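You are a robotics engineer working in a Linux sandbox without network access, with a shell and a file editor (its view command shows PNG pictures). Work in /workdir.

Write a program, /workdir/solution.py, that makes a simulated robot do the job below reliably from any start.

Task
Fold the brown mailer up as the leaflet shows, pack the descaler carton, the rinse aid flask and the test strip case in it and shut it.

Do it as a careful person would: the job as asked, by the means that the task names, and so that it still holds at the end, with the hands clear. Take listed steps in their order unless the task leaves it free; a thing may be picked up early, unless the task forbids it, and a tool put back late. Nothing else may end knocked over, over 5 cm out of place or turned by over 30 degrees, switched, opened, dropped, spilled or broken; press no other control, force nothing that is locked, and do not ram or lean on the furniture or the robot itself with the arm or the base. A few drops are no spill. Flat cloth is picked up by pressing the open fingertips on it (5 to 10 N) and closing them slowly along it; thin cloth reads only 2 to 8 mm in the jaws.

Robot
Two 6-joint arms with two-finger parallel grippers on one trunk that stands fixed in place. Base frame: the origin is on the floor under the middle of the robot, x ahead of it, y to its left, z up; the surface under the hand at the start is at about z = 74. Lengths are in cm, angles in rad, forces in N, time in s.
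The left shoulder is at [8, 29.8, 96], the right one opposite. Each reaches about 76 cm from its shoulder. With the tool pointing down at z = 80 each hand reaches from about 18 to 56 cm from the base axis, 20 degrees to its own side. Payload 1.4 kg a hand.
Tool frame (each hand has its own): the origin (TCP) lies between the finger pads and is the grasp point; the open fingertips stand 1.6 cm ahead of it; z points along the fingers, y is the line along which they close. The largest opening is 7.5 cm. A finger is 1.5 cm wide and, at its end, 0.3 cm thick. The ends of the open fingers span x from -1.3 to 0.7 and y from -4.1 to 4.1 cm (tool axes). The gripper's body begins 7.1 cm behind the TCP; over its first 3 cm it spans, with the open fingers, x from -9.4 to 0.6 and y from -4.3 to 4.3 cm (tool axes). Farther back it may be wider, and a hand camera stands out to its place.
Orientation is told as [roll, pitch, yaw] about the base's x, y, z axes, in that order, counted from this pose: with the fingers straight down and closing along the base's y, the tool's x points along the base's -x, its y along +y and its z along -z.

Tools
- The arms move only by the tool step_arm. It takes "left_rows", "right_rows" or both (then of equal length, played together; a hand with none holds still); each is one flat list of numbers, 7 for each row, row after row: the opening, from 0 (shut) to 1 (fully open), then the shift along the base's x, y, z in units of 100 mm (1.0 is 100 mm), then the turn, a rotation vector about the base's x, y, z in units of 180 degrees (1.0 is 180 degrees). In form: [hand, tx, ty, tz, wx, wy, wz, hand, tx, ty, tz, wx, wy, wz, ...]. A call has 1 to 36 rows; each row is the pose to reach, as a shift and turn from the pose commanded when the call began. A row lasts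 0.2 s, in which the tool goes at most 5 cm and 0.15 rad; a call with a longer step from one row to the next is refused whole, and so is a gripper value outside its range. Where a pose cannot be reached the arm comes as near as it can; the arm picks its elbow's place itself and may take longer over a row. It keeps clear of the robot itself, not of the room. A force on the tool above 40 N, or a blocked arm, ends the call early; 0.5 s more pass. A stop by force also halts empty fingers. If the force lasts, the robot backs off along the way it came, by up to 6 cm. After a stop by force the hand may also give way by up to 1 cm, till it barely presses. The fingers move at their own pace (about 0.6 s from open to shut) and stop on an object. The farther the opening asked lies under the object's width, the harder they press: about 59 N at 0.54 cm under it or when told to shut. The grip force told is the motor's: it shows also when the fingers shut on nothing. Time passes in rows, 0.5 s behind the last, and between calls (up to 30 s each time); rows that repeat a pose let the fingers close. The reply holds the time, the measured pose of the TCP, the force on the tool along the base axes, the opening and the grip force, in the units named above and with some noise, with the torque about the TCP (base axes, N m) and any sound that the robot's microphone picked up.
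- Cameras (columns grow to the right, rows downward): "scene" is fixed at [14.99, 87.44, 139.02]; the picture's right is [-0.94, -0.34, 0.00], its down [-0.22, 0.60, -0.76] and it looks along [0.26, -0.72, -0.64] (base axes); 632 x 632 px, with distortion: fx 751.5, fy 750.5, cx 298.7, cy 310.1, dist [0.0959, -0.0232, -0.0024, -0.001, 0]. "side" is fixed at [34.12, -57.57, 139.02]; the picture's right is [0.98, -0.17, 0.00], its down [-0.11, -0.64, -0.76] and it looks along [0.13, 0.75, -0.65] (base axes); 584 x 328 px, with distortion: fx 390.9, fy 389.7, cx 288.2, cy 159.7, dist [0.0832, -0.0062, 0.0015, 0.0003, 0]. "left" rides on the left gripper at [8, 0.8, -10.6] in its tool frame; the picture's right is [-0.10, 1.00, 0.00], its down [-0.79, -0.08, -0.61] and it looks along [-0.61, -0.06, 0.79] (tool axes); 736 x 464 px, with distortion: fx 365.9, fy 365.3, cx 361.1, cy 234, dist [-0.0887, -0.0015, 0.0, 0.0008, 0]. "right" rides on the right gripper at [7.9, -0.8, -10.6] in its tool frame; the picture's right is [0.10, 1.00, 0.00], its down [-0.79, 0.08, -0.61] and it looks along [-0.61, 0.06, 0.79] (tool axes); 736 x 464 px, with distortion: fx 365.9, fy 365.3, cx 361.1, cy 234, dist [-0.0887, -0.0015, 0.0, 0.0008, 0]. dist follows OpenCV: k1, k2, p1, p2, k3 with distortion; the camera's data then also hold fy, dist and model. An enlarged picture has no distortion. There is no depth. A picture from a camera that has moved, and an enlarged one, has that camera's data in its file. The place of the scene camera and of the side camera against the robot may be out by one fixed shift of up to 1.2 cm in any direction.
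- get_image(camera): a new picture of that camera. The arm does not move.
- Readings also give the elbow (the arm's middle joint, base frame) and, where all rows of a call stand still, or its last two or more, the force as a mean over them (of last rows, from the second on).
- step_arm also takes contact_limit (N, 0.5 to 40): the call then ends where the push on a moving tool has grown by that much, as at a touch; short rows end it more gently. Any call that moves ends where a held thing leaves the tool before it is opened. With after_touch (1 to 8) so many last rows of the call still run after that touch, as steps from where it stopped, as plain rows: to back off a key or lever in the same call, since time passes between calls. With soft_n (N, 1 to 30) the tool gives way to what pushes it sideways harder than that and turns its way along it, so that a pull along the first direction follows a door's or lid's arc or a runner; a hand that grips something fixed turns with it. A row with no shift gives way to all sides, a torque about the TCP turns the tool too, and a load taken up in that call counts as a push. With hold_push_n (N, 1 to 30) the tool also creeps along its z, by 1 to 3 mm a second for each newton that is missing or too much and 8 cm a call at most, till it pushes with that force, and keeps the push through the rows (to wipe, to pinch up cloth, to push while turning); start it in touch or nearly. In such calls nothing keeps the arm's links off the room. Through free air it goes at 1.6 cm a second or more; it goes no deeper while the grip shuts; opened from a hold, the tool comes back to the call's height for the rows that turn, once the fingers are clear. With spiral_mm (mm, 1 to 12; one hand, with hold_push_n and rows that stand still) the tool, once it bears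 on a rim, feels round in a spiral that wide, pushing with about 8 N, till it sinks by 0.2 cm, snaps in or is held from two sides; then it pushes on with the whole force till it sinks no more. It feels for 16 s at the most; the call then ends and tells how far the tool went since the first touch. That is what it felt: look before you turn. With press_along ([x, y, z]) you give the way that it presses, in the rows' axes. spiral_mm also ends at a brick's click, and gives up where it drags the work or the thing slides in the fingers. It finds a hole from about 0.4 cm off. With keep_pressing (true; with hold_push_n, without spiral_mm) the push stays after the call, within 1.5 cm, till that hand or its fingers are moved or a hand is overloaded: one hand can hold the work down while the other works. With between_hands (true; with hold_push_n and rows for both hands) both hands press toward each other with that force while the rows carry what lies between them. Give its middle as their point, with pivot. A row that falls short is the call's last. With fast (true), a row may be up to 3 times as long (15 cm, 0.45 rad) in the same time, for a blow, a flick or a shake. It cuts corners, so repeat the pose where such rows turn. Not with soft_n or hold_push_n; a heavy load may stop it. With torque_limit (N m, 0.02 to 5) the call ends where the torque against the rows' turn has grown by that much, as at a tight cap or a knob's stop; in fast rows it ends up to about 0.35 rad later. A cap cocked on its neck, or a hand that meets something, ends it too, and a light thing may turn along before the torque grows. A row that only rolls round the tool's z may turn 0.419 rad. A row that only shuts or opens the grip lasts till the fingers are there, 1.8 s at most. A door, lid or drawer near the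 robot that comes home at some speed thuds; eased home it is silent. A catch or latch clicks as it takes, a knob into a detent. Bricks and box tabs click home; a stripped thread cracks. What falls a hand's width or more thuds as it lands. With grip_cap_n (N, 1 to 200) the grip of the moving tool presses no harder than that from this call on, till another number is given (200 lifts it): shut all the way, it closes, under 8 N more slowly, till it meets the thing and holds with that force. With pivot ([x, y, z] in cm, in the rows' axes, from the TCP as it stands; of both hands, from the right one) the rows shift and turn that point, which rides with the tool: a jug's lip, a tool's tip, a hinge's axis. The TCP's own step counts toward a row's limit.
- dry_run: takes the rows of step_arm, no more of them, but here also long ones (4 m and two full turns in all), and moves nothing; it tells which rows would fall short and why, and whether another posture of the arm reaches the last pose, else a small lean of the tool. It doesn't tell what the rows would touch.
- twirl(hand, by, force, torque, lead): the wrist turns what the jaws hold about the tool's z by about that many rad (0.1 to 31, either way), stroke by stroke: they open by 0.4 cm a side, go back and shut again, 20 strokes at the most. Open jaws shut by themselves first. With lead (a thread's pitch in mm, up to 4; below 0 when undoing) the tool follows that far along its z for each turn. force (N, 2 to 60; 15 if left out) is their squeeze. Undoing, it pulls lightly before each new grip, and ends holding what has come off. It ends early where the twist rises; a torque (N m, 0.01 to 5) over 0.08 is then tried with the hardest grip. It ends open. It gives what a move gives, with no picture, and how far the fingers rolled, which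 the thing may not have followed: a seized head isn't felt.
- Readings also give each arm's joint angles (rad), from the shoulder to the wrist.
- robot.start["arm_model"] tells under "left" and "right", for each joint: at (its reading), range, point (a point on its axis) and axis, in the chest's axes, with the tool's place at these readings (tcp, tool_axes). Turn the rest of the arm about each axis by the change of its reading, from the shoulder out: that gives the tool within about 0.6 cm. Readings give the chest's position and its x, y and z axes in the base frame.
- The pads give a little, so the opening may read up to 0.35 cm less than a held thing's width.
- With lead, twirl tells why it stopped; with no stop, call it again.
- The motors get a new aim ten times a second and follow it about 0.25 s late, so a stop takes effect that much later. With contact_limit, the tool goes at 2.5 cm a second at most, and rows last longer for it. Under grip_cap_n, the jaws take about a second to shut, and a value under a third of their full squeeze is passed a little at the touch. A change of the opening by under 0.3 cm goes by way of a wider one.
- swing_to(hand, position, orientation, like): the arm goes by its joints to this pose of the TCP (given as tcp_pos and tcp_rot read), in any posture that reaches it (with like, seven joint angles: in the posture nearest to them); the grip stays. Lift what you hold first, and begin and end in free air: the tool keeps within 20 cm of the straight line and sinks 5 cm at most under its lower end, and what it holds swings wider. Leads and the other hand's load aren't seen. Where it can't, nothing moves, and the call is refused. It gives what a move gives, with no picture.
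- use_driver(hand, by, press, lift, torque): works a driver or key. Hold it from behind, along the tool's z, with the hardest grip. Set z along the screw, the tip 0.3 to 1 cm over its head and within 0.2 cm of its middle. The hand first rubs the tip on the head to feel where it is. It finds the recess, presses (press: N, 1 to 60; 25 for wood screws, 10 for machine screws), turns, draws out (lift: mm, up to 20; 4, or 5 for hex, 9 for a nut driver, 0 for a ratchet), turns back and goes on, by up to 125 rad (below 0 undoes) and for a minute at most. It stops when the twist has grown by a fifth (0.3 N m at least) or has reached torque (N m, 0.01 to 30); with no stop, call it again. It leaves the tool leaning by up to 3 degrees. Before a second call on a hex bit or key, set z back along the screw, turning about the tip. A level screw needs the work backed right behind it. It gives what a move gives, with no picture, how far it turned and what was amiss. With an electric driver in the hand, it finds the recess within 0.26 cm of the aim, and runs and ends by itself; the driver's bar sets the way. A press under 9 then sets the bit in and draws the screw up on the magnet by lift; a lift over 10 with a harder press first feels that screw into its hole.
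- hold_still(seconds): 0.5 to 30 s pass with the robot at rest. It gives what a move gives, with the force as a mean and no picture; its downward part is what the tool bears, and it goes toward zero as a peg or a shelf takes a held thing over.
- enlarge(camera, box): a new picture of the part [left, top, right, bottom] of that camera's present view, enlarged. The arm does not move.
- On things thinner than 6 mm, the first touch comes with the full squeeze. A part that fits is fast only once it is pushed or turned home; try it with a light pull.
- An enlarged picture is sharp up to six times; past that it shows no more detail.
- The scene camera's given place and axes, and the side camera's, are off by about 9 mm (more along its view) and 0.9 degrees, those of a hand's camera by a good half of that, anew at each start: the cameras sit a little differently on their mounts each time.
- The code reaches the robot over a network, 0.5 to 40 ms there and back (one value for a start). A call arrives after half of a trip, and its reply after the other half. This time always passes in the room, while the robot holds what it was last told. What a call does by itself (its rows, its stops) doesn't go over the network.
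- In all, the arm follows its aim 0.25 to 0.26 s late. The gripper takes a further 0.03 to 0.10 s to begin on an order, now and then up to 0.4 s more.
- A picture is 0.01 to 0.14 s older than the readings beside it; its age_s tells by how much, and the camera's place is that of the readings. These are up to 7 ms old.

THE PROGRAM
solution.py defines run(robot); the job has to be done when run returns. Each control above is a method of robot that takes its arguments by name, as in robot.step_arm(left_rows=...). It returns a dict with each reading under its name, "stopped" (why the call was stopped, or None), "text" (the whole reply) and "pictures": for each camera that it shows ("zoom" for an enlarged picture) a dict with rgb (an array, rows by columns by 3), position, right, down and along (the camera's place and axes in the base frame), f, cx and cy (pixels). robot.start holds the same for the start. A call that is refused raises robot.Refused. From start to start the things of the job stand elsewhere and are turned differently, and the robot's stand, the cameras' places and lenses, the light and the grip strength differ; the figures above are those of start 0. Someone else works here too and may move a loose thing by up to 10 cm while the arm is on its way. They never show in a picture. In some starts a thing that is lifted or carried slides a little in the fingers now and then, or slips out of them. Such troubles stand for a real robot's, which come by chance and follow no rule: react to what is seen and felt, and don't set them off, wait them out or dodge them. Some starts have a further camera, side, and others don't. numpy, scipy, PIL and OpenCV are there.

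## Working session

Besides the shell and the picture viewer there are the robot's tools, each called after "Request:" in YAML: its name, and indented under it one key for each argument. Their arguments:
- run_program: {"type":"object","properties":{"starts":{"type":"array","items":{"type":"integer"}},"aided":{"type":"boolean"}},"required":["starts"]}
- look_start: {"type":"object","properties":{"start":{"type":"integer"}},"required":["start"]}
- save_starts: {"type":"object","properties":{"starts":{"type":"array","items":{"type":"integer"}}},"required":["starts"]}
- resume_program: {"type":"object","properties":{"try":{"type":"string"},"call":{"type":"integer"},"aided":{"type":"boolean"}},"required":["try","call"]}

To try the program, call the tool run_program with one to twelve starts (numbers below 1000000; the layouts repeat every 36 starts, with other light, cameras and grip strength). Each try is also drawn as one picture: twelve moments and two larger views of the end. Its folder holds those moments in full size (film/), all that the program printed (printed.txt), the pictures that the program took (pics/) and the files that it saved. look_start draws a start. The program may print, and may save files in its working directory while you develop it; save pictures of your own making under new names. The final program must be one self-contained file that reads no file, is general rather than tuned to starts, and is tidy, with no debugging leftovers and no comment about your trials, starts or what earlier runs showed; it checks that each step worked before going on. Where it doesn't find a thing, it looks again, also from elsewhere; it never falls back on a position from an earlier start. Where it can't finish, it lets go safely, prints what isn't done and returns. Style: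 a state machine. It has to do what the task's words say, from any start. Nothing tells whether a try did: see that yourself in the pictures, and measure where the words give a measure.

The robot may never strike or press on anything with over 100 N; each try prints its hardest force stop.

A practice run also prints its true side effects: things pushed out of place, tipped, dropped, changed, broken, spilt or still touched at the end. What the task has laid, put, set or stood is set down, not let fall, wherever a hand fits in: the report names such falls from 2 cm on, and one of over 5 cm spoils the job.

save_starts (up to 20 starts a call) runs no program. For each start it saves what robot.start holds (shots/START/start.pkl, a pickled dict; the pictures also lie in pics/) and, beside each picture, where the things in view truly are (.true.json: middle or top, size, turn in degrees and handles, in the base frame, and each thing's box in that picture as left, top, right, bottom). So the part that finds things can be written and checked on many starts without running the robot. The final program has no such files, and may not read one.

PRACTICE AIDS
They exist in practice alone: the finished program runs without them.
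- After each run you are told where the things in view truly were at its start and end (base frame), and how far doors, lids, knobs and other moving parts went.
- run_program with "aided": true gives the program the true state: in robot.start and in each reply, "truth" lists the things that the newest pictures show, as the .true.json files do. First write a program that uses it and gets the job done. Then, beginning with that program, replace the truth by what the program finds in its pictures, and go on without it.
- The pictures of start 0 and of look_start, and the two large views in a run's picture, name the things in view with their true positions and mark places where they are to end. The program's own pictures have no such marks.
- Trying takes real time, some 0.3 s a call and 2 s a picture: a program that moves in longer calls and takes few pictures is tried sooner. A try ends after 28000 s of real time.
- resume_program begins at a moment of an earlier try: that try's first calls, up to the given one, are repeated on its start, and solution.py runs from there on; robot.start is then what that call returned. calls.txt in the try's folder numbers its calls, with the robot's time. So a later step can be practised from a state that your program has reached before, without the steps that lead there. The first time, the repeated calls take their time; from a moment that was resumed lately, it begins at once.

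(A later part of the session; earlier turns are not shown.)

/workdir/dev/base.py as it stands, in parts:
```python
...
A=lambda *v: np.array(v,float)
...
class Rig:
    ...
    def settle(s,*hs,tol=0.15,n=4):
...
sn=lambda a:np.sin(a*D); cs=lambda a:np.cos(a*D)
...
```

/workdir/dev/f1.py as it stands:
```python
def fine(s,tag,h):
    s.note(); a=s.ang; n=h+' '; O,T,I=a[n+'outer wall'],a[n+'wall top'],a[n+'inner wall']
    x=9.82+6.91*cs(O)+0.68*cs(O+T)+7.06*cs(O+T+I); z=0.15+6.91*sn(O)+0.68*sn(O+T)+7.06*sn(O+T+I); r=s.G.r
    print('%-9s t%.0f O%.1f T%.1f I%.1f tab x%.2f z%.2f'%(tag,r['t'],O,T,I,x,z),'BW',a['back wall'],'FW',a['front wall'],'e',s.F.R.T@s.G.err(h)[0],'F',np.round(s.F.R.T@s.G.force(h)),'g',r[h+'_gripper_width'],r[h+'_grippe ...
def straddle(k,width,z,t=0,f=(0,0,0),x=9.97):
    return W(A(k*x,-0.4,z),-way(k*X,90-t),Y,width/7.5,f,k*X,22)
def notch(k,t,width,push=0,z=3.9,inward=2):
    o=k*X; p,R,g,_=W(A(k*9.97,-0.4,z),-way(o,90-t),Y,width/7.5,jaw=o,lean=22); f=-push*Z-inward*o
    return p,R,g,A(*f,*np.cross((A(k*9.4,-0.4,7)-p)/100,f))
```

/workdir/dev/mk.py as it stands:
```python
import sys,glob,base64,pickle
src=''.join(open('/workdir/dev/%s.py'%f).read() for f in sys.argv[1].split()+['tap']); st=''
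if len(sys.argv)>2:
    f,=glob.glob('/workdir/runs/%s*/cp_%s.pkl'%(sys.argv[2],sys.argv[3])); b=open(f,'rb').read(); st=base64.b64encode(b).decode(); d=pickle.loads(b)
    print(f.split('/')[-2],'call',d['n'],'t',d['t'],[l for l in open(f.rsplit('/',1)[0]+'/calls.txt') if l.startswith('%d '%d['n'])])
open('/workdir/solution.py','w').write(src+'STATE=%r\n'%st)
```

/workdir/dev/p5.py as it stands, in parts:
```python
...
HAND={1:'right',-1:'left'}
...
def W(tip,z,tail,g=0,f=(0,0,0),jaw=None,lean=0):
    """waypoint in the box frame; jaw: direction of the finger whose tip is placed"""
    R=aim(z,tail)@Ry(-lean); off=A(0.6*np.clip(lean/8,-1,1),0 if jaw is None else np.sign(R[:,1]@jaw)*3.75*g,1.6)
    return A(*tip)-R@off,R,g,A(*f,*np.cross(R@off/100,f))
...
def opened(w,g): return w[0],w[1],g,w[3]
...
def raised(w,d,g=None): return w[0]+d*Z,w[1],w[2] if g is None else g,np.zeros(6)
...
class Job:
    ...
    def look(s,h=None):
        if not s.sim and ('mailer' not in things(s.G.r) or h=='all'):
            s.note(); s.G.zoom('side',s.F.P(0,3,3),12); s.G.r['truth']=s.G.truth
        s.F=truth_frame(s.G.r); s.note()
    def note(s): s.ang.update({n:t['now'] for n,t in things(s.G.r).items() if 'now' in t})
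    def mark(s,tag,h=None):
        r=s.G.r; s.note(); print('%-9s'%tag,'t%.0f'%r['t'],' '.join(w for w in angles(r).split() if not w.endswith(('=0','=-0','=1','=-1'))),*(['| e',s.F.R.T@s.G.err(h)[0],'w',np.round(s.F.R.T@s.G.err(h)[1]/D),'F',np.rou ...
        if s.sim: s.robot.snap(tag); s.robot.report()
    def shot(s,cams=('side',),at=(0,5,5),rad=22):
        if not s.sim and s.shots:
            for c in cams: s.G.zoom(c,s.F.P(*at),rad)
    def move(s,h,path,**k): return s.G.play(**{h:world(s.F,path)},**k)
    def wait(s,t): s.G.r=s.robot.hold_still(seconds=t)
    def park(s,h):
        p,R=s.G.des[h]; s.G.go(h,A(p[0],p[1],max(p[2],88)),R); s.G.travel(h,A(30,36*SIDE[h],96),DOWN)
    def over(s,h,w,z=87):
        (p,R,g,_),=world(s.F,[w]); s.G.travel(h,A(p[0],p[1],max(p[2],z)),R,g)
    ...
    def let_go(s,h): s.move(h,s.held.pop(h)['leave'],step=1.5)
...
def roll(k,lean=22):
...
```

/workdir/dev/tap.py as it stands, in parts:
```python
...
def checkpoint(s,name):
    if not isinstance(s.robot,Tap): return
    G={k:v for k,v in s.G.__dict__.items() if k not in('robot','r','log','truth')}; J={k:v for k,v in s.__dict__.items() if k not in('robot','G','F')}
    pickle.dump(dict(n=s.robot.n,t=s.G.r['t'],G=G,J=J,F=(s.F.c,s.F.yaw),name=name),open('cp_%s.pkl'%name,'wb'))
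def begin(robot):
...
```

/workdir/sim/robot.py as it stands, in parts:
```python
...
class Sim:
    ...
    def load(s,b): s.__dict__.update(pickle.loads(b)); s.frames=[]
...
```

```bash
cd /workdir; cut -c1-190 runs/028_start20/printed.txt | tail -22; sim/run - <<'E'
import json
t=json.load(open('/workdir/shots/20/pics/000_side.true.json')) if 0 else None
import glob
f=sorted(glob.glob('/workdir/shots/20/**/*.true.json',recursive=True)); print(f)
seen={}
for g in f:
    d=json.load(open(g)); T=d['things'] if isinstance(d,dict) else d
    for x in T: seen[x['name']]=x
for k,v in seen.items():
    if 'mailer' in k: print({a:b for a,b in v.items() if a not in('box',)})
E
```

```text
pressed   t469 [38.6, 0.3, 74.1] y-90.0 t0 BW=76 FW=84 L=-86 RBE=88 RFE=91 RLW=92 | e [-0.27 -0.05  0.08] w [-0.  1.  0.] F [-0.  1. 23.] g 7.43 0.1
pinched   t470 [38.6, 0.0, 74.2] y-90.0 t0 BW=76 FW=84 L=-85 RBE=88 RFE=90 RLW=92 | e [-0.29  0.08  0.15] w [0. 0. 0.] F [ 2. -2. 22.] g 6.41 11.3
tilted    t474 [38.6, 0.0, 74.2] y-90.0 t0 BW=76 FW=84 L=-85 RBE=88 RFE=90 RIW=32 RLW=92 | e [ 0.08 -0.01  0.05] w [ 0. -0.  0.] F [ 1. -3. 22.] g 6.36 9.5
pried     t477 [38.6, 0.0, 74.2] y-90.0 t0 BW=76 FW=84 L=-85 RBE=88 RFE=90 RIW=11 RLW=92
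met       t495 [38.8, -0.1, 74.1] y-90.0 t0 BW=76 FW=84 LBE=89 LFE=90 L=-85 RFE=90 RIW=12 | e [ 0.16 -0.16 -0.59] w [-1. -1. -1.] F [ 5.  2. -2.] g 0.0 41.4
lift      t496 [38.8, -0.1, 74.1] y-90.0 t0 BW=76 FW=84 LBE=89 LFE=90 RBE=88 RFE=90 RIW=24 ROW=2 RWT=8 | e [ 0.54 -0.19 -0.65] w [-1. -2. -1.] F [ 3.  0. -2.] g 0.0 41.2
lift      t497 [38.8, -0.1, 74.1] y-90.0 t0 BW=76 FW=84 LBE=89 LFE=90 RBE=88 RFE=90 RIW=27 ROW=11 RWT=10 | e [ 0.57 -0.24 -0.66] w [-1. -2. -1.] F [ 2.  0. -2.] g 0.0 41.5
lift      t498 [38.8, -0.1, 74.1] y-90.0 t0 BW=76 FW=84 LBE=89 LFE=90 RBE=88 RFE=90 RIW=36 ROW=16 RWT=15 | e [ 0.32 -0.2  -0.57] w [-1. -1. -1.] F [ 2. -0. -1.] g 0.0 41.2
lift      t500 [38.8, -0.1, 74.1] y-90.0 t0 BW=76 FW=84 LBE=89 LFE=90 RBE=88 RFE=90 RIW=46 ROW=26 RWT=15 | e [ 0.34 -0.19 -0.58] w [-1. -1. -1.] F [ 2.  1. -1.] g 0.0 41.4
curl      t501 [38.8, -0.1, 74.1] y-90.0 t0 BW=76 FW=84 LBE=89 LFE=90 RBE=88 RFE=90 RIW=39 ROW=45 RWT=12 | e [ 0.51 -0.11 -0.64] w [-1. -1. -1.] F [ 2. -0. -2.] g 0.0 41.7
curl      t502 [38.8, -0.1, 74.1] y-90.0 t0 BW=76 FW=84 LBE=89 LFE=90 RBE=88 RFE=90 RIW=33 ROW=65 RWT=9 | e [ 0.66 -0.21 -0.75] w [-1. -1. -1.] F [ 0.  0. -2.] g 0.0 41.5
curl      t503 [38.8, -0.1, 74.1] y-90.0 t0 BW=76 FW=84 LBE=89 LFE=90 RBE=88 RFE=90 RIW=40 ROW=79 RWT=12 | e [ 0.47 -0.07  0.03] w [ 0. -1. -1.] F [1. 0. 2.] g 2.96 0.6
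curl      t504 [38.8, -0.1, 74.1] y-90.0 t0 BW=76 FW=84 LBE=89 LFE=90 RBE=90 RFE=91 RIW=46 ROW=90 RWT=15 | e [ 0.54  0.22 -0.2 ] w [ 0. -1. -1.] F [-0. -0.  5.] g 7.49 1.0
curl      t505 [38.8, -0.1, 74.1] y-90.0 t0 BW=76 FW=84 LBE=89 LFE=90 RBE=92 RFE=96 RIW=62 ROW=91 RWT=30 | e [0.02 0.23 0.2 ] w [ 1. -0. -0.] F [ 4. -2.  4.] g 7.48 0.4
home      t506 [38.8, -0.1, 74.1] y-90.0 t0 BW=76 FW=84 LBE=89 LFE=90 RBE=90 RFE=91 RIW=70 ROW=90 RWT=26 | e [-0.13 -0.07 -0.01] w [-0.  0. -0.] F [ 0. -1. -1.] g 4.5 0.5
down      t507 [38.8, -0.1, 74.1] y-90.0 t0 BW=76 FW=84 LBE=89 LFE=90 RBE=92 RFE=94 RIW=96 ROW=91 RWT=27 | e [-0.26  0.05  0.42] w [ 0.  1. -0.] F [ 2. -1.  3.] g 3.87 0.4
down      t508 [38.8, -0.1, 74.1] y-90.0 t0 BW=76 FW=84 LBE=89 LFE=90 RBE=90 RFE=91 RIW=116 ROW=90 RWT=27 | e [-0.38 -0.02  0.34] w [ 0.  1. -0.] F [ 2. -2.  3.] g 2.92 1.0
down      t510 [38.8, -0.1, 74.1] y-90.0 t0 BW=76 FW=84 LBE=89 LFE=90 RBE=90 RFE=91 RIW=124 ROW=90 RWT=32 | e [-0.26  0.14  0.1 ] w [ 0.  1. -1.] F [ 2. -3.  4.] g 2.12 6.0
down      t511 [38.8, -0.1, 74.1] y-90.0 t0 BW=76 FW=84 LBE=89 LFE=90 RBE=90 RFE=90 RIW=124 ROW=90 RWT=43 | e [-0.12  0.04 -0.19] w [ 0.  0. -0.] F [ 2. -4.  4.] g 1.47 20.7
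shut      t513 [38.8, -0.1, 74.1] y-90.0 t0 BW=76 FW=84 LBE=89 LFE=90 RBE=90 RFE=90 RIW=124 ROW=90 RWT=54 | e [ 0.15  0.05 -0.46] w [ 0. -0. -0.] F [ 2. -4.  5.] g 0.8 45.2
left      t515 [38.8, -0.1, 74.1] y-90.0 t0 BW=76 FW=84 LBE=89 LFE=90 RBE=89 RFE=90 RIW=72 ROW=51 RWT=25
side      t525 [38.8, -0.1, 74.1] y-90.0 t0 LBE=89 LFE=90 RBE=89 RFE=90 RIW=72 RLW=92 ROW=51 RWT=25
['/workdir/shots/20/pics/000_left.true.json', '/workdir/shots/20/pics/000_right.true.json', '/workdir/shots/20/pics/000_scene.true.json', '/workdir/shots/20/pics/000_side.true.json']
{'name': 'brown mailer', 'centre': [41.6, -2.1, 74.1], 'size': [19.6, 10.8, 0.3], 'yaw': -83.0, 'tilt': 0, 'foot_top_z': [74.0, 74.3]}
{'name': 'brown mailer inside', 'top': [42.0, -2.0, 74.3], 'size': [15.2, 8.1], 'yaw': -83.0}
{'name': 'brown mailer right front ear', 'centre': [34.5, -15.0, 74.1], 'handles': [[35.1, -16.7, 74.1]], 'moves': 'turns', 'axis': [-0.99, -0.12, 0.0], 'pivot': [33.9, -12.6, 74.1], 'now': -0.0, 'shut_open': [90.0, 0.0]}
{'name': 'brown mailer front wall', 'centre': [32.9, -3.2, 74.1], 'moves': 'turns', 'axis': [-0.12, 0.99, 0.0], 'pivot': [36.3, -2.8, 74.1], 'now': -0.0, 'shut_open': [90.0, 0.0]}
{'name': 'brown mailer right outer wall', 'centre': [43.3, -15.3, 74.1], 'moves': 'turns', 'axis': [-0.99, -0.12, 0.0], 'pivot': [42.8, -11.8, 74.1], 'now': -0.0, 'shut_open': [90.0, 0.0]}
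{'name': 'brown mailer right wall top', 'centre': [43.7, -19.0, 74.1], 'moves': 'turns', 'axis': [-0.99, -0.12, 0.0], 'pivot': [43.7, -18.7, 74.1], 'now': 0.0, 'shut_open': [90.0, 0.0]}
{'name': 'brown mailer right inner wall', 'centre': [44.2, -22.7, 74.1], 'handles': [[44.5, -25.4, 74.1]], 'moves': 'turns', 'axis': [-0.99, -0.12, 0.0], 'pivot': [43.8, -19.4, 74.1], 'now': 0.0, 'shut_open': [90.0, 0.0]}
{'name': 'brown mailer right back ear', 'centre': [51.7, -12.8, 74.1], 'handles': [[51.6, -14.7, 74.1]], 'moves': 'turns', 'axis': [-0.99, -0.12, 0.0], 'pivot': [51.7, -10.4, 74.1], 'now': 0.0, 'shut_open': [90.0, 0.0]}
{'name': 'brown mailer left inner wall', 'centre': [39.1, 18.6, 74.1], 'handles': [[38.7, 21.2, 74.1]], 'moves': 'turns', 'axis': [0.99, 0.12, 0.0], 'pivot': [39.5, 15.2, 74.1], 'now': 0.0, 'shut_open': [90.0, 0.0]}
{'name': 'brown mailer left front ear', 'centre': [31.5, 8.6, 74.1], 'handles': [[31.7, 10.5, 74.1]], 'moves': 'turns', 'axis': [0.99, 0.12, 0.0], 'pivot': [31.6, 6.2, 74.1], 'now': -0.0, 'shut_open': [90.0, 0.0]}
{'name': 'brown mailer back wall', 'centre': [50.4, -1.0, 74.1], 'moves': 'turns', 'axis': [0.12, -0.99, 0.0], 'pivot': [47.0, -1.4, 74.1], 'now': -0.0, 'shut_open': [90.0, 0.0]}
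{'name': 'brown mailer left wall top', 'centre': [39.5, 14.9, 74.1], 'moves': 'turns', 'axis': [0.99, 0.12, 0.0], 'pivot': [39.6, 14.5, 74.1], 'now': 0.0, 'shut_open': [90.0, 0.0]}
```

```bash
cd /workdir
cat > dev/e22.py <<'E'
def work(s):
    k=1; h='right'; s.note()
    for wd in (2.0,1.5,1.15): s.move(h,[straddle(k,wd,2.0)],hold=2); fine(s,'w%.2f'%wd,h)
    s.move(h,[opened(straddle(k,1.0,2.0),0)],kw=dict(grip_cap_n=7)); fine(s,'cap7',h)
    for i in range(2): s.wait(1); fine(s,'wait',h)
    for F,z in ((8,1.8),(14,1.4)): s.move(h,[opened(straddle(k,1.0,z,f=(0,0,-F)),0)],step=0.5,hold=1); fine(s,'push%d'%F,h)
    for wd in (0.95,1.3,0.9,1.3): s.move(h,[straddle(k,wd,2.0)],hold=3,kw=dict(grip_cap_n=200)); fine(s,'w%.2f'%wd,h)
    s.move(h,[straddle(k,3,2.0,x=11),raised(straddle(k,3,2.0,x=11),9)],hold=3); fine(s,'left',h); checkpoint(s,'side1'); s.shot(at=(5,0,4),rad=12)
def run(robot): work(begin(robot))
E
sim/run dev/mk.py "base p5 f1 e22" 035 deep
```

```text
035_start20 call 273 t 536.2 ['273 536.2 s step_arm\n']
```

Request:
resume_program:
  try: "035_start20"
  call: 273
  aided: true

```text
start 20: the program ran to its end; ended at 554 s after 15 calls; force stops 0; side effects: kit box left back ear is still touched; picture: runs/038_start20/film.png
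truly, at the start (base frame, cm): brown mailer middle [41.6, -2.1, 74.1], turned -83.0 degrees; descaler carton middle [42.7, -38.3, 74.9], turned -108.0 degrees; brown mailer inside top [42.0, -2.0, 74.3], turned -83.0 degrees; rinse aid flask middle [62.6, 20.5, 75.0], turned 138.0 degrees; test strip case middle [63.7, -33.5, 74.8], turned 97.0 degrees; brown mailer right front ear middle [34.5, -15.0, 74.1], turned to -0.0 degrees (shut 90.0, open 0.0); brown mailer front wall middle [32.9, -3.2, 74.1], turned to -0.0 degrees (shut 90.0, open 0.0); brown mailer right outer wall middle [43.3, -15.3, 74.1], turned to -0.0 degrees (shut 90.0, open 0.0); brown mailer right wall top middle [43.7, -19.0, 74.1], turned to 0.0 degrees (shut 90.0, open 0.0); brown mailer right inner wall middle [44.2, -22.7, 74.1], turned to 0.0 degrees (shut 90.0, open 0.0); brown mailer right back ear middle [51.7, -12.8, 74.1], turned to 0.0 degrees (shut 90.0, open 0.0); brown mailer left inner wall middle [39.1, 18.6, 74.1], turned to 0.0 degrees (shut 90.0, open 0.0); cream pot middle [63.3, 61.0, 77.1], turned 90.0 degrees; brown mailer left front ear middle [31.5, 8.6, 74.1], turned to -0.0 degrees (shut 90.0, open 0.0); brown mailer back wall middle [50.4, -1.0, 74.1], turned to -0.0 degrees (shut 90.0, open 0.0); brown mailer left wall top middle [39.5, 14.9, 74.1], turned to 0.0 degrees (shut 90.0, open 0.0)
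truly, at the end (base frame, cm): brown mailer middle [38.7, -0.6, 74.2], turned -86.0 degrees; descaler carton middle [42.7, -38.3, 74.9], turned -108.0 degrees; brown mailer inside top [39.1, -0.6, 74.4], turned -86.0 degrees; rinse aid flask middle [62.6, 20.5, 75.0], turned 138.0 degrees; test strip case middle [63.7, -33.5, 74.8], turned 97.0 degrees; brown mailer left back ear middle [41.0, 9.3, 77.4], turned to 85.4 degrees (shut 90.0, open 0.0); brown mailer right wall top middle [39.4, -10.1, 81.3], turned to 79.3 degrees (shut 90.0, open 0.0); brown mailer left front ear middle [34.7, 8.6, 77.7], turned to 90.3 degrees (shut 90.0, open 0.0); brown mailer left outer wall middle [37.8, 12.6, 74.2], turned to 0.7 degrees (shut 90.0, open 0.0); brown mailer right inner wall middle [39.4, -9.7, 78.0], turned to 100.0 degrees (shut 90.0, open 0.0); brown mailer right outer wall middle [39.4, -10.4, 77.8], turned to 89.7 degrees (shut 90.0, open 0.0); brown mailer right front ear middle [36.1, -10.3, 77.9], turned to 89.5 degrees (shut 90.0, open 0.0); brown mailer left lid wing middle [48.3, 8.4, 84.1], turned to 100.6 degrees (shut 90.0, open 0.0); brown mailer left wall top middle [37.5, 16.4, 74.2], turned to -0.1 degrees (shut 90.0, open 0.0); brown mailer right back ear middle [42.4, -9.9, 77.6], turned to 89.5 degrees (shut 90.0, open 0.0); brown mailer back wall middle [44.1, -0.2, 77.7], turned to 90.9 degrees (shut 90.0, open 0.0)
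truly, parts that move: brown mailer right front ear turns from 90 (shut) to 0 (open) degrees: -0 at the start, -0 to 90.6 on the way, 89.5 at the end; brown mailer front wall turns from 90 (shut) to 0 (open) degrees: -0 at the start, -0 to 85.4 on the way, 84.2 at the end; brown mailer right outer wall turns from 90 (shut) to 0 (open) degrees: -0 at the start, -0 to 90.4 on the way, 89.7 at the end; brown mailer right wall top turns from 90 (shut) to 0 (open) degrees: 0 at the start, 0 to 97.6 on the way, 79.3 at the end; brown mailer right inner wall turns from 90 (shut) to 0 (open) degrees: 0 at the start, 0 to 108.1 on the way, 100 at the end; brown mailer right back ear turns from 90 (shut) to 0 (open) degrees: 0 at the start, 0 to 90.4 on the way, 89.5 at the end; brown mailer left inner wall turns from 90 (shut) to 0 (open) degrees: 0 at the start, 0 to 0 on the way, 0 at the end; brown mailer left front ear turns from 90 (shut) to 0 (open) degrees: -0 at the start, -0 to 90.4 on the way, 90.3 at the end
resumed deep 536.2 536.2
w2.00     t537 O90.3 T83.3 I82.5 tab x7.41 z0.28 BW 91.1 FW 84.9 e [ 0.18  0.08 -0.21] F [ 1. -0.  4.] g 2.15 20.3
  !! 538.4 stopped in row 3 (right hand): the held thing left the tool; the commanded pose is now the measured one
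w1.50     t538 O89.4 T74.6 I97.3 tab x8.17 z0.27 BW 91.1 FW 84.3 e [0. 0. 0.] F [-0. -0. -1.] g 1.82 0.8
w1.15     t540 O89.8 T69.8 I106.0 tab x8.67 z0.26 BW 91.1 FW 84.3 e [ 0.13 -0.02 -0.2 ] F [ 1. -3.  5.] g 1.22 8.4
cap7      t540 O89.8 T69.8 I106.0 tab x8.67 z0.26 BW 91.1 FW 84.3 e [ 0.14 -0.05 -0.2 ] F [-1. -1.  4.] g 1.21 7.6
wait      t542 O89.7 T69.8 I106.2 tab x8.69 z0.26 BW 91.1 FW 84.3 e [ 0.14 -0.05 -0.2 ] F [-1. -0.  4.] g 1.23 6.6
wait      t543 O89.7 T69.7 I106.5 tab x8.71 z0.26 BW 91.1 FW 84.3 e [ 0.14 -0.05 -0.2 ] F [-2. -1.  3.] g 1.22 4.9
push8     t544 O89.8 T69.5 I106.9 tab x8.74 z0.26 BW 91.1 FW 84.3 e [ 0.13  0.06 -0.02] F [-1. -2. 10.] g 1.23 6.9
push14    t546 O90.0 T72.1 I108.1 tab x9.20 z0.21 BW 91.0 FW 84.3 e [-0.11  0.4   1.02] F [-1.  1. 13.] g 0.88 37.9
w0.95     t548 O89.8 T77.6 I102.6 tab x9.18 z0.15 BW 91.0 FW 84.2 e [-0.43  0.4   0.32] F [-1. -0. -4.] g 0.97 1.3
w1.30     t549 O89.7 T77.9 I101.4 tab x9.07 z0.15 BW 91.0 FW 84.2 e [-0.37  0.07 -0.05] F [ 1. -1.  0.] g 1.26 0.0
  !! 550.4 stopped in row 4 (right hand): the held thing left the tool; the commanded pose is now the measured one
w0.90     t550 O89.7 T78.6 I100.7 tab x9.07 z0.14 BW 90.9 FW 84.2 e [0. 0. 0.] F [-1. -0. -0.] g 2.24 0.2
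w1.30     t552 O89.7 T79.3 I100.0 tab x9.07 z0.13 BW 90.9 FW 84.2 e [-0.2  -0.22 -0.17] F [-1.  2. -0.] g 1.25 0.1
left      t554 O89.7 T79.3 I100.0 tab x9.07 z0.13 BW 90.9 FW 84.2 e [-0.25 -0.02 -0.26] F [ 0.  0. -1.] g 2.95 0.1
```

```bash
cd /workdir
cat > dev/e21.py <<'E'
def work(s):
    k=1; h='right'; s.look('all'); fine(s,'start',h)
    w=lambda z,f=0:W(A(9.2,-0.4,z),-Z,X,0,-f*Z)
    s.over(h,w(11),88); s.move(h,[w(8)],hold=1,free=True); s.G.settle(h); s.move(h,[w(7.4,3)],step=0.4,hold=1); fine(s,'touch',h)
    for F in (8,14,20,26,32): s.move(h,[w(7.3,F)],hold=1); fine(s,'press%d'%F,h)
    s.wait(10); fine(s,'held',h)
    s.move(h,[w(7.3),w(12)],hold=1); fine(s,'left',h); s.wait(5); fine(s,'later',h); s.shot(at=(5,0,4),rad=12); checkpoint(s,'side1')
def run(robot): work(begin(robot))
E
sim/run dev/mk.py "base p5 f1 e21" 038 side1
```

```text
038_start20 call 286 t 553.8 ['286 553.8 s step_arm\n']
```

Request:
resume_program:
  try: "038_start20"
  call: 286
  aided: true

```text
start 20: the program ran to its end; ended at 585 s after 16 calls; force stops 0; side effects: kit box left back ear is still touched; picture: runs/039_start20/film.png
truly, at the start (base frame, cm): brown mailer middle [41.6, -2.1, 74.1], turned -83.0 degrees; descaler carton middle [42.7, -38.3, 74.9], turned -108.0 degrees; brown mailer inside top [42.0, -2.0, 74.3], turned -83.0 degrees; rinse aid flask middle [62.6, 20.5, 75.0], turned 138.0 degrees; test strip case middle [63.7, -33.5, 74.8], turned 97.0 degrees; brown mailer right front ear middle [34.5, -15.0, 74.1], turned to -0.0 degrees (shut 90.0, open 0.0); brown mailer front wall middle [32.9, -3.2, 74.1], turned to -0.0 degrees (shut 90.0, open 0.0); brown mailer right outer wall middle [43.3, -15.3, 74.1],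 turned to -0.0 degrees (shut 90.0, open 0.0); brown mailer right wall top middle [43.7, -19.0, 74.1], turned to 0.0 degrees (shut 90.0, open 0.0); brown mailer right inner wall middle [44.2, -22.7, 74.1], turned to 0.0 degrees (shut 90.0, open 0.0); brown mailer right back ear middle [51.7, -12.8, 74.1], turned to 0.0 degrees (shut 90.0, open 0.0); brown mailer left inner wall middle [39.1, 18.6, 74.1], turned to 0.0 degrees (shut 90.0, open 0.0); cream pot middle [63.3, 61.0, 77.1], turned 90.0 degrees; brown mailer left front ear middle [31.5, 8.6, 74.1], turned to -0.0 degrees (shut 90.0, open 0.0); brown mailer back wall middle [50.4, -1.0, 74.1], turned to -0.0 degrees (shut 90.0, open 0.0); brown mailer left wall top middle [39.5, 14.9, 74.1], turned to 0.0 degrees (shut 90.0, open 0.0)
truly, at the end (base frame, cm): brown mailer middle [38.7, -0.6, 74.2], turned -86.0 degrees; descaler carton middle [42.7, -38.3, 74.9], turned -108.0 degrees; brown mailer inside top [39.1, -0.5, 74.3], turned -86.0 degrees; rinse aid flask middle [62.6, 20.5, 75.0], turned 138.0 degrees; test strip case middle [63.7, -33.5, 74.8], turned 97.0 degrees; brown mailer left back ear middle [40.9, 9.4, 77.4], turned to 85.0 degrees (shut 90.0, open 0.0); brown mailer left front ear middle [34.7, 8.7, 77.7], turned to 90.3 degrees (shut 90.0, open 0.0); brown mailer right wall top middle [39.5, -10.0, 81.1], turned to 90.5 degrees (shut 90.0, open 0.0); brown mailer left outer wall middle [37.7, 12.7, 74.2], turned to 0.6 degrees (shut 90.0, open 0.0); brown mailer left lid wing middle [48.3, 8.5, 84.1], turned to 100.6 degrees (shut 90.0, open 0.0); brown mailer left wall top middle [37.4, 16.5, 74.2], turned to -0.1 degrees (shut 90.0, open 0.0); brown mailer right inner wall middle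 [39.4, -9.7, 77.7], turned to 88.9 degrees (shut 90.0, open 0.0); brown mailer right outer wall middle [39.5, -10.4, 77.7], turned to 89.6 degrees (shut 90.0, open 0.0); brown mailer back wall middle [44.1, -0.1, 77.7], turned to 90.9 degrees (shut 90.0, open 0.0); brown mailer right front ear middle [36.1, -10.3, 77.8], turned to 89.8 degrees (shut 90.0, open 0.0); brown mailer right lid wing middle [49.6, -8.3, 84.2], turned to 91.9 degrees (shut 90.0, open 0.0)
truly, parts that move: brown mailer right front ear turns from 90 (shut) to 0 (open) degrees: -0 at the start, -0 to 90 on the way, 89.8 at the end; brown mailer front wall turns from 90 (shut) to 0 (open) degrees: -0 at the start, -0 to 85.3 on the way, 84.2 at the end; brown mailer right outer wall turns from 90 (shut) to 0 (open) degrees: -0 at the start, -0 to 90.4 on the way, 89.6 at the end; brown mailer right wall top turns from 90 (shut) to 0 (open) degrees: 0 at the start, 0 to 95.7 on the way, 90.5 at the end; brown mailer right inner wall turns from 90 (shut) to 0 (open) degrees: 0 at the start, 0 to 108.1 on the way, 88.9 at the end; brown mailer right back ear turns from 90 (shut) to 0 (open) degrees: 0 at the start, 0 to 0 on the way, 0 at the end; brown mailer left inner wall turns from 90 (shut) to 0 (open) degrees: 0 at the start, 0 to 0 on the way, 0 at the end; brown mailer left front ear turns from 90 (shut) to 0 (open) degrees: -0 at the start, -0 to 90.4 on the way, 90.3 at the end
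resumed side1 553.8 553.8
start     t554 O89.7 T79.3 I100.0 tab x9.07 z0.13 BW 90.9 FW 84.2 e [-0.25 -0.01 -0.26] F [ 1. -1. -1.] g 2.98 0.1
  !! 560.4 heard: click, click
touch     t560 O89.7 T80.6 I98.7 tab x9.06 z0.12 BW 90.9 FW 84.2 e [-0.14 -0.12 -0.  ] F [1. 0. 6.] g 0.0 43.1
press8    t562 O90.3 T82.9 I97.5 tab x9.19 z0.08 BW 90.9 FW 84.2 e [-0.11 -0.08  0.05] F [-1.  2. 12.] g 0.0 42.6
press14   t563 O90.3 T90.2 I90.2 tab x9.19 z-0.01 BW 90.9 FW 84.2 e [-0.06 -0.07  0.12] F [-0.  1. 17.] g 0.0 42.6
press20   t564 O90.4 T90.6 I89.8 tab x9.19 z-0.01 BW 90.9 FW 84.2 e [-0.15  0.16  0.27] F [ 1.  0. 22.] g 0.0 42.2
press26   t565 O90.4 T90.8 I89.5 tab x9.18 z-0.01 BW 90.9 FW 84.2 e [-0.23  0.51  0.77] F [ 1.  0. 25.] g 0.0 42.5
press32   t566 O90.4 T91.2 I89.2 tab x9.19 z-0.02 BW 90.9 FW 84.2 e [-0.34  0.51  0.89] F [-0.  1. 32.] g 0.0 42.3
held      t576 O90.4 T91.5 I88.8 tab x9.18 z-0.02 BW 90.9 FW 84.2 e [-0.27  0.53  0.91] F [ 0.  0. 33.] g 0.0 42.0
left      t579 O89.6 T90.6 I88.9 tab x9.08 z-0.00 BW 90.9 FW 84.2 e [ 0.05 -0.49 -0.85] F [ 1.  0. -1.] g 0.0 42.7
later     t585 O89.6 T90.5 I88.9 tab x9.07 z-0.00 BW 90.9 FW 84.2 e [ 0.02 -0.39 -0.89] F [-0.  0. -1.] g 0.0 42.3
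```

```bash
cd /workdir
cat > dev/e23.py <<'E'
def side2(s,k):
    h=HAND[k]; m=roll(k); s.over(h,m['over'][0],88); s.move(h,m['over'],hold=1,free=True); s.G.settle(h); s.move(h,m['meet'],step=0.5,hold=1); s.mark('met',h)
    for part in ('lift','curl'): s.move(h,m[part],step=1); fine(s,part,h)
    checkpoint(s,'curl%d'%k)
    s.move(h,[notch(k,38,3.6,0,5.0)],step=1); fine(s,'notch',h)
    s.move(h,[opened(notch(k,38,2.6,6,4.6),0)],kw=dict(grip_cap_n=14),hold=2); fine(s,'closing',h)
    for F in (14,22): s.move(h,[opened(notch(k,38,2.6,F,4.4),0)],step=1,hold=1); fine(s,'press %d'%F,h)
    for t in (32,26):
        wd=3.1*sn(t)+0.98*cs(t); s.move(h,[opened(notch(k,t,wd,24,4.1,inward=1),0)],step=1); fine(s,'swing %d'%t,h)
    s.wait(8); fine(s,'held',h); checkpoint(s,'pressed%d'%k)
    s.move(h,[straddle(k,2.7,3.6,5),straddle(k,2.7,3.2)],kw=dict(grip_cap_n=200)); fine(s,'upright',h); checkpoint(s,'upright%d'%k)
    s.move(h,[straddle(k,2.0,3.1),straddle(k,1.35,3.0)]); fine(s,'1.35',h)
    s.move(h,[opened(straddle(k,1.0,2.8,f=(0,0,-8)),0)],hold=2,kw=dict(grip_cap_n=12)); fine(s,'cap12',h)
    s.move(h,[opened(straddle(k,1.0,1.8,f=(0,0,-14)),0)],step=0.3); fine(s,'slid',h)
    s.move(h,[opened(straddle(k,1.0,1.8),wd/7.5) for wd in (0.45,0.6,0.7,0.8,0.87,0.94,1.0,1.07,1.15,1.3,1.6)],kw=dict(grip_cap_n=200)); fine(s,'ramp',h)
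    s.move(h,[straddle(k,2.6,1.8,x=10.7),raised(straddle(k,2.6,1.8,x=10.7),7)]); fine(s,'left',h); checkpoint(s,'caught%d'%k)
    w=lambda z,f=0:W(A(k*9.25,-0.4,z),-Z,Y,0.05,-f*Z,lean=22)
    s.move(h,[w(8.6),w(8)],hold=1,free=True); s.G.settle(h); s.move(h,[w(7.4,3),w(7.3,20)],step=0.4,hold=2); fine(s,'pressed',h)
    s.move(h,[w(7.3),w(12)],hold=1); fine(s,'left',h)
def work(s):
    s.note(); side2(s,1); s.let_go('left'); s.park('left'); s.park('right'); s.look('all'); s.mark('side'); checkpoint(s,'side1')
def run(robot): work(begin(robot))
E
sim/run dev/mk.py "base p5 f1 e23" 028 h1
```

```text
028_start20 call 245 t 486.6 ['245 486.6 s step_arm\n']
```

Request:
resume_program:
  try: "028_start20"
  call: 245
  aided: true

```text
start 20: the program ran to its end; ended at 547 s after 35 calls; force stops 0; side effects: none; picture: runs/040_start20/film.png
truly, at the start (base frame, cm): brown mailer middle [41.6, -2.1, 74.1], turned -83.0 degrees; descaler carton middle [42.7, -38.3, 74.9], turned -108.0 degrees; brown mailer inside top [42.0, -2.0, 74.3], turned -83.0 degrees; rinse aid flask middle [62.6, 20.5, 75.0], turned 138.0 degrees; test strip case middle [63.7, -33.5, 74.8], turned 97.0 degrees; brown mailer right front ear middle [34.5, -15.0, 74.1], turned to -0.0 degrees (shut 90.0, open 0.0); brown mailer front wall middle [32.9, -3.2, 74.1], turned to -0.0 degrees (shut 90.0, open 0.0); brown mailer right outer wall middle [43.3, -15.3, 74.1], turned to -0.0 degrees (shut 90.0, open 0.0); brown mailer right wall top middle [43.7, -19.0, 74.1], turned to 0.0 degrees (shut 90.0, open 0.0); brown mailer right inner wall middle [44.2, -22.7, 74.1], turned to 0.0 degrees (shut 90.0, open 0.0); brown mailer right back ear middle [51.7, -12.8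, 74.1], turned to 0.0 degrees (shut 90.0, open 0.0); brown mailer left inner wall middle [39.1, 18.6, 74.1], turned to 0.0 degrees (shut 90.0, open 0.0); cream pot middle [63.3, 61.0, 77.1], turned 90.0 degrees; brown mailer left front ear middle [31.5, 8.6, 74.1], turned to -0.0 degrees (shut 90.0, open 0.0); brown mailer back wall middle [50.4, -1.0, 74.1], turned to -0.0 degrees (shut 90.0, open 0.0); brown mailer left wall top middle [39.5, 14.9, 74.1], turned to 0.0 degrees (shut 90.0, open 0.0)
truly, at the end (base frame, cm): brown mailer middle [38.9, -0.1, 74.1], turned -90.0 degrees; descaler carton middle [42.7, -38.3, 74.9], turned -108.0 degrees; rinse aid flask middle [62.6, 20.5, 75.0], turned 138.0 degrees; test strip case middle [63.7, -33.5, 74.8], turned 97.0 degrees; brown mailer left inner wall middle [38.8, 20.7, 74.2], turned to 0.2 degrees (shut 90.0, open 0.0); brown mailer right wall top middle [38.9, -15.2, 79.1], turned to 30.3 degrees (shut 90.0, open 0.0); brown mailer right inner wall middle [38.9, -12.6, 81.4], turned to 71.9 degrees (shut 90.0, open 0.0); brown mailer left wall top middle [38.8, 17.0, 74.2], turned to -0.2 degrees (shut 90.0, open 0.0); brown mailer right outer wall middle [38.9, -12.5, 76.5], turned to 41.6 degrees (shut 90.0, open 0.0); brown mailer left front ear middle [35.4, 9.4, 77.7], turned to 90.4 degrees (shut 90.0, open 0.0); brown mailer left outer wall middle [38.8, 13.2, 74.2], turned to 0.1 degrees (shut 90.0, open 0.0); brown mailer right front ear middle [35.5, -9.6, 77.7], turned to 89.4 degrees (shut 90.0, open 0.0); brown mailer left back ear middle [42.6, 9.5, 77.9], turned to 88.7 degrees (shut 90.0, open 0.0); brown mailer right back ear middle [42.6, -9.6, 77.9], turned to 88.6 degrees (shut 90.0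, open 0.0); brown mailer left lid wing middle [51.2, 8.2, 82.7], turned to 100.6 degrees (shut 90.0, open 0.0); brown mailer right lid wing middle [51.2, -8.7, 82.8], turned to 91.9 degrees (shut 90.0, open 0.0)
truly, parts that move: brown mailer right front ear turns from 90 (shut) to 0 (open) degrees: -0 at the start, -0 to 126.3 on the way, 89.4 at the end; brown mailer front wall turns from 90 (shut) to 0 (open) degrees: -0 at the start, -0 to 83.7 on the way, 82.9 at the end; brown mailer right outer wall turns from 90 (shut) to 0 (open) degrees: -0 at the start, -0 to 93.2 on the way, 41.6 at the end; brown mailer right wall top turns from 90 (shut) to 0 (open) degrees: 0 at the start, -2.3 to 58.1 on the way, 30.3 at the end; brown mailer right inner wall turns from 90 (shut) to 0 (open) degrees: 0 at the start, 0 to 125.5 on the way, 71.9 at the end; brown mailer right back ear turns from 90 (shut) to 0 (open) degrees: 0 at the start, 0 to 124 on the way, 88.6 at the end; brown mailer left inner wall turns from 90 (shut) to 0 (open) degrees: 0 at the start, 0 to 0.3 on the way, 0.2 at the end; brown mailer left front ear turns from 90 (shut) to 0 (open) degrees: -0 at the start, -0 to 90.5 on the way, 90.4 at the end
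resumed h1 486.6 486.6
met       t496 [38.8, -0.1, 74.1] y-90.0 t0 BW=76 FW=84 LBE=89 LFE=90 L=-85 RFE=90 RIW=12 | e [ 0.23 -0.2  -0.68] w [-0. -1. -0.] F [ 5.  1. -2.] g 0.0 41.1
lift      t499 O22.0 T15.3 I49.9 tab x17.11 z10.20 BW 75.7 FW 83.7 e [ 0.06 -0.06 -0.41] F [ 2. -0. -0.] g 0.0 41.3
curl      t502 O81.3 T15.2 I86.0 tab x3.73 z7.35 BW 75.7 FW 83.7 e [0.19 0.13 0.19] F [ 2. -2.  3.] g 7.44 0.5
notch     t503 O88.2 T4.4 I105.8 tab x3.31 z5.51 BW 78.6 FW 83.7 e [ 0.22 -0.08  0.1 ] F [ 2.  2. -0.] g 3.67 7.5
closing   t504 O89.5 T4.7 I107.2 tab x3.26 z5.16 BW 78.8 FW 83.7 e [ 0.3  0.  -0.4] F [-0. -0.  9.] g 3.24 11.8
press 14  t506 O90.2 T2.8 I109.3 tab x3.23 z5.06 BW 79.0 FW 83.7 e [ 0.29  0.06 -0.4 ] F [ 3. -2. 19.] g 3.24 13.2
press 22  t507 O90.7 T2.8 I109.7 tab x3.20 z4.96 BW 79.3 FW 83.7 e [0.24 0.45 0.19] F [ 3. -3. 24.] g 3.27 14.2
swing 32  t508 O93.2 T6.9 I105.8 tab x2.96 z4.63 BW 81.1 FW 83.1 e [ 0.46  0.28 -0.64] F [ 2. -1. 20.] g 3.23 12.5
swing 26  t509 O93.2 T10.7 I102.4 tab x2.94 z4.58 BW 81.2 FW 83.2 e [ 0.49  0.4  -0.92] F [ 3. -1. 22.] g 3.04 11.3
held      t518 O92.7 T9.0 I107.7 tab x3.21 z4.25 BW 80.4 FW 83.0 e [ 0.39  0.46 -0.83] F [ 1. -0. 22.] g 2.88 11.1
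upright   t520 O92.3 T-2.3 I124.0 tab x3.69 z3.79 BW 79.9 FW 83.0 e [ 0.84 -0.22 -2.1 ] F [ 8. -6. 14.] g 3.63 52.9
1.35      t521 O90.4 T39.1 I125.5 tab x7.51 z0.77 BW 79.6 FW 82.8 e [ 0.17 -0.5  -1.8 ] F [-1. -1.  6.] g 1.43 6.6
cap12     t523 O90.4 T54.2 I122.3 tab x8.84 z0.40 BW 79.7 FW 82.9 e [ 0.08 -0.39 -1.7 ] F [ 2. -2. 15.] g 0.93 12.1
slid      t524 O90.4 T58.1 I121.4 tab x9.18 z0.36 BW 79.7 FW 82.9 e [ 0.07 -0.4   0.3 ] F [-0. -0. 13.] g 0.92 11.6
ramp      t528 O90.3 T54.7 I119.5 tab x8.55 z0.42 BW 79.9 FW 82.9 e [ 0.2  -0.5   0.31] F [-2.  1.  1.] g 1.61 0.8
left      t529 O54.0 T30.3 I72.9 tab x7.44 z9.15 BW 78.1 FW 82.9 e [ 0.5  -0.78 -0.58] F [-0.  0. -1.] g 2.64 0.1
pressed   t536 O39.1 T33.7 I87.6 tab x8.73 z7.53 BW 78.1 FW 82.9 e [-0.17  0.43  0.24] F [-0. -2. 24.] g 0.44 0.6
left      t538 O41.5 T30.3 I71.9 tab x9.52 z9.55 BW 78.0 FW 82.9 e [ 0.13 -0.38 -1.08] F [ 1.  1. -2.] g 0.44 0.2
side      t548 [38.9, -0.1, 74.1] y-90.0 t0 LBE=89 LFE=90 LLW=101 RBE=89 RFE=89 RIW=72 ROW=42 RWT=30
```

```bash
cd /workdir
cat > dev/e23.py <<'E'
def side2(s,k):
    h=HAND[k]; m=roll(k)
    s.move(h,m['home'],step=1); fine(s,'home',h)
    s.move(h,m['down'][:3],step=1); fine(s,'down',h)
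    s.move(h,[straddle(k,1.9,3.9,3),opened(straddle(k,1.0,3.9),0)],hold=1,kw=dict(grip_cap_n=22)); fine(s,'closed',h)
    s.move(h,[opened(notch(k,15,1.6,8,4.2),0),opened(notch(k,28,2.0,12,4.4),0),opened(notch(k,38,2.2,16,4.4),0)],step=1,kw=dict(grip_cap_n=12)); fine(s,'tilted',h)
    s.move(h,[opened(notch(k,38,2.2,24,4.4),0)],step=1,hold=1); fine(s,'press',h)
    for t in (32,26): s.move(h,[opened(notch(k,t,2.1,24,4.1,inward=1),0)],step=1); fine(s,'swing %d'%t,h)
    s.wait(8); fine(s,'held',h); checkpoint(s,'pressed%d'%k)
    s.move(h,[straddle(k,2.7,3.6,5),straddle(k,2.7,3.2)],kw=dict(grip_cap_n=200)); fine(s,'upright',h); checkpoint(s,'upright%d'%k)
    s.move(h,[straddle(k,2.0,3.1),straddle(k,1.35,3.0)]); fine(s,'1.35',h)
    s.move(h,[opened(straddle(k,1.0,2.8,f=(0,0,-8)),0)],hold=2,kw=dict(grip_cap_n=12)); fine(s,'cap12',h)
    s.move(h,[opened(straddle(k,1.0,1.8,f=(0,0,-14)),0)],step=0.3); fine(s,'slid',h)
    s.move(h,[opened(straddle(k,1.0,1.8),wd/7.5) for wd in (0.45,0.6,0.7,0.8,0.87,0.94,1.0,1.07,1.15,1.3,1.6)],kw=dict(grip_cap_n=200)); fine(s,'ramp',h)
    s.move(h,[straddle(k,2.6,1.8,x=10.7),raised(straddle(k,2.6,1.8,x=10.7),7)]); fine(s,'left',h); checkpoint(s,'caught%d'%k)
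    w=lambda z,f=0:W(A(k*9.25,-0.4,z),-Z,Y,0.05,-f*Z,lean=22)
    s.move(h,[w(8.6),w(8)],hold=1,free=True); s.G.settle(h); s.move(h,[w(7.4,3),w(7.3,20)],step=0.4,hold=2); fine(s,'pressed',h)
    s.move(h,[w(7.3),w(12)],hold=1); fine(s,'left',h)
def work(s):
    s.note(); side2(s,1); s.let_go('left'); s.park('left'); s.park('right'); s.look('all'); s.mark('side'); checkpoint(s,'side1')
def run(robot): work(begin(robot))
E
sim/run dev/mk.py "base p5 f1 e23" 040 curl1
```

```text
040_start20 call 254 t 501.9 ['254 501.9 s step_arm\n']
```

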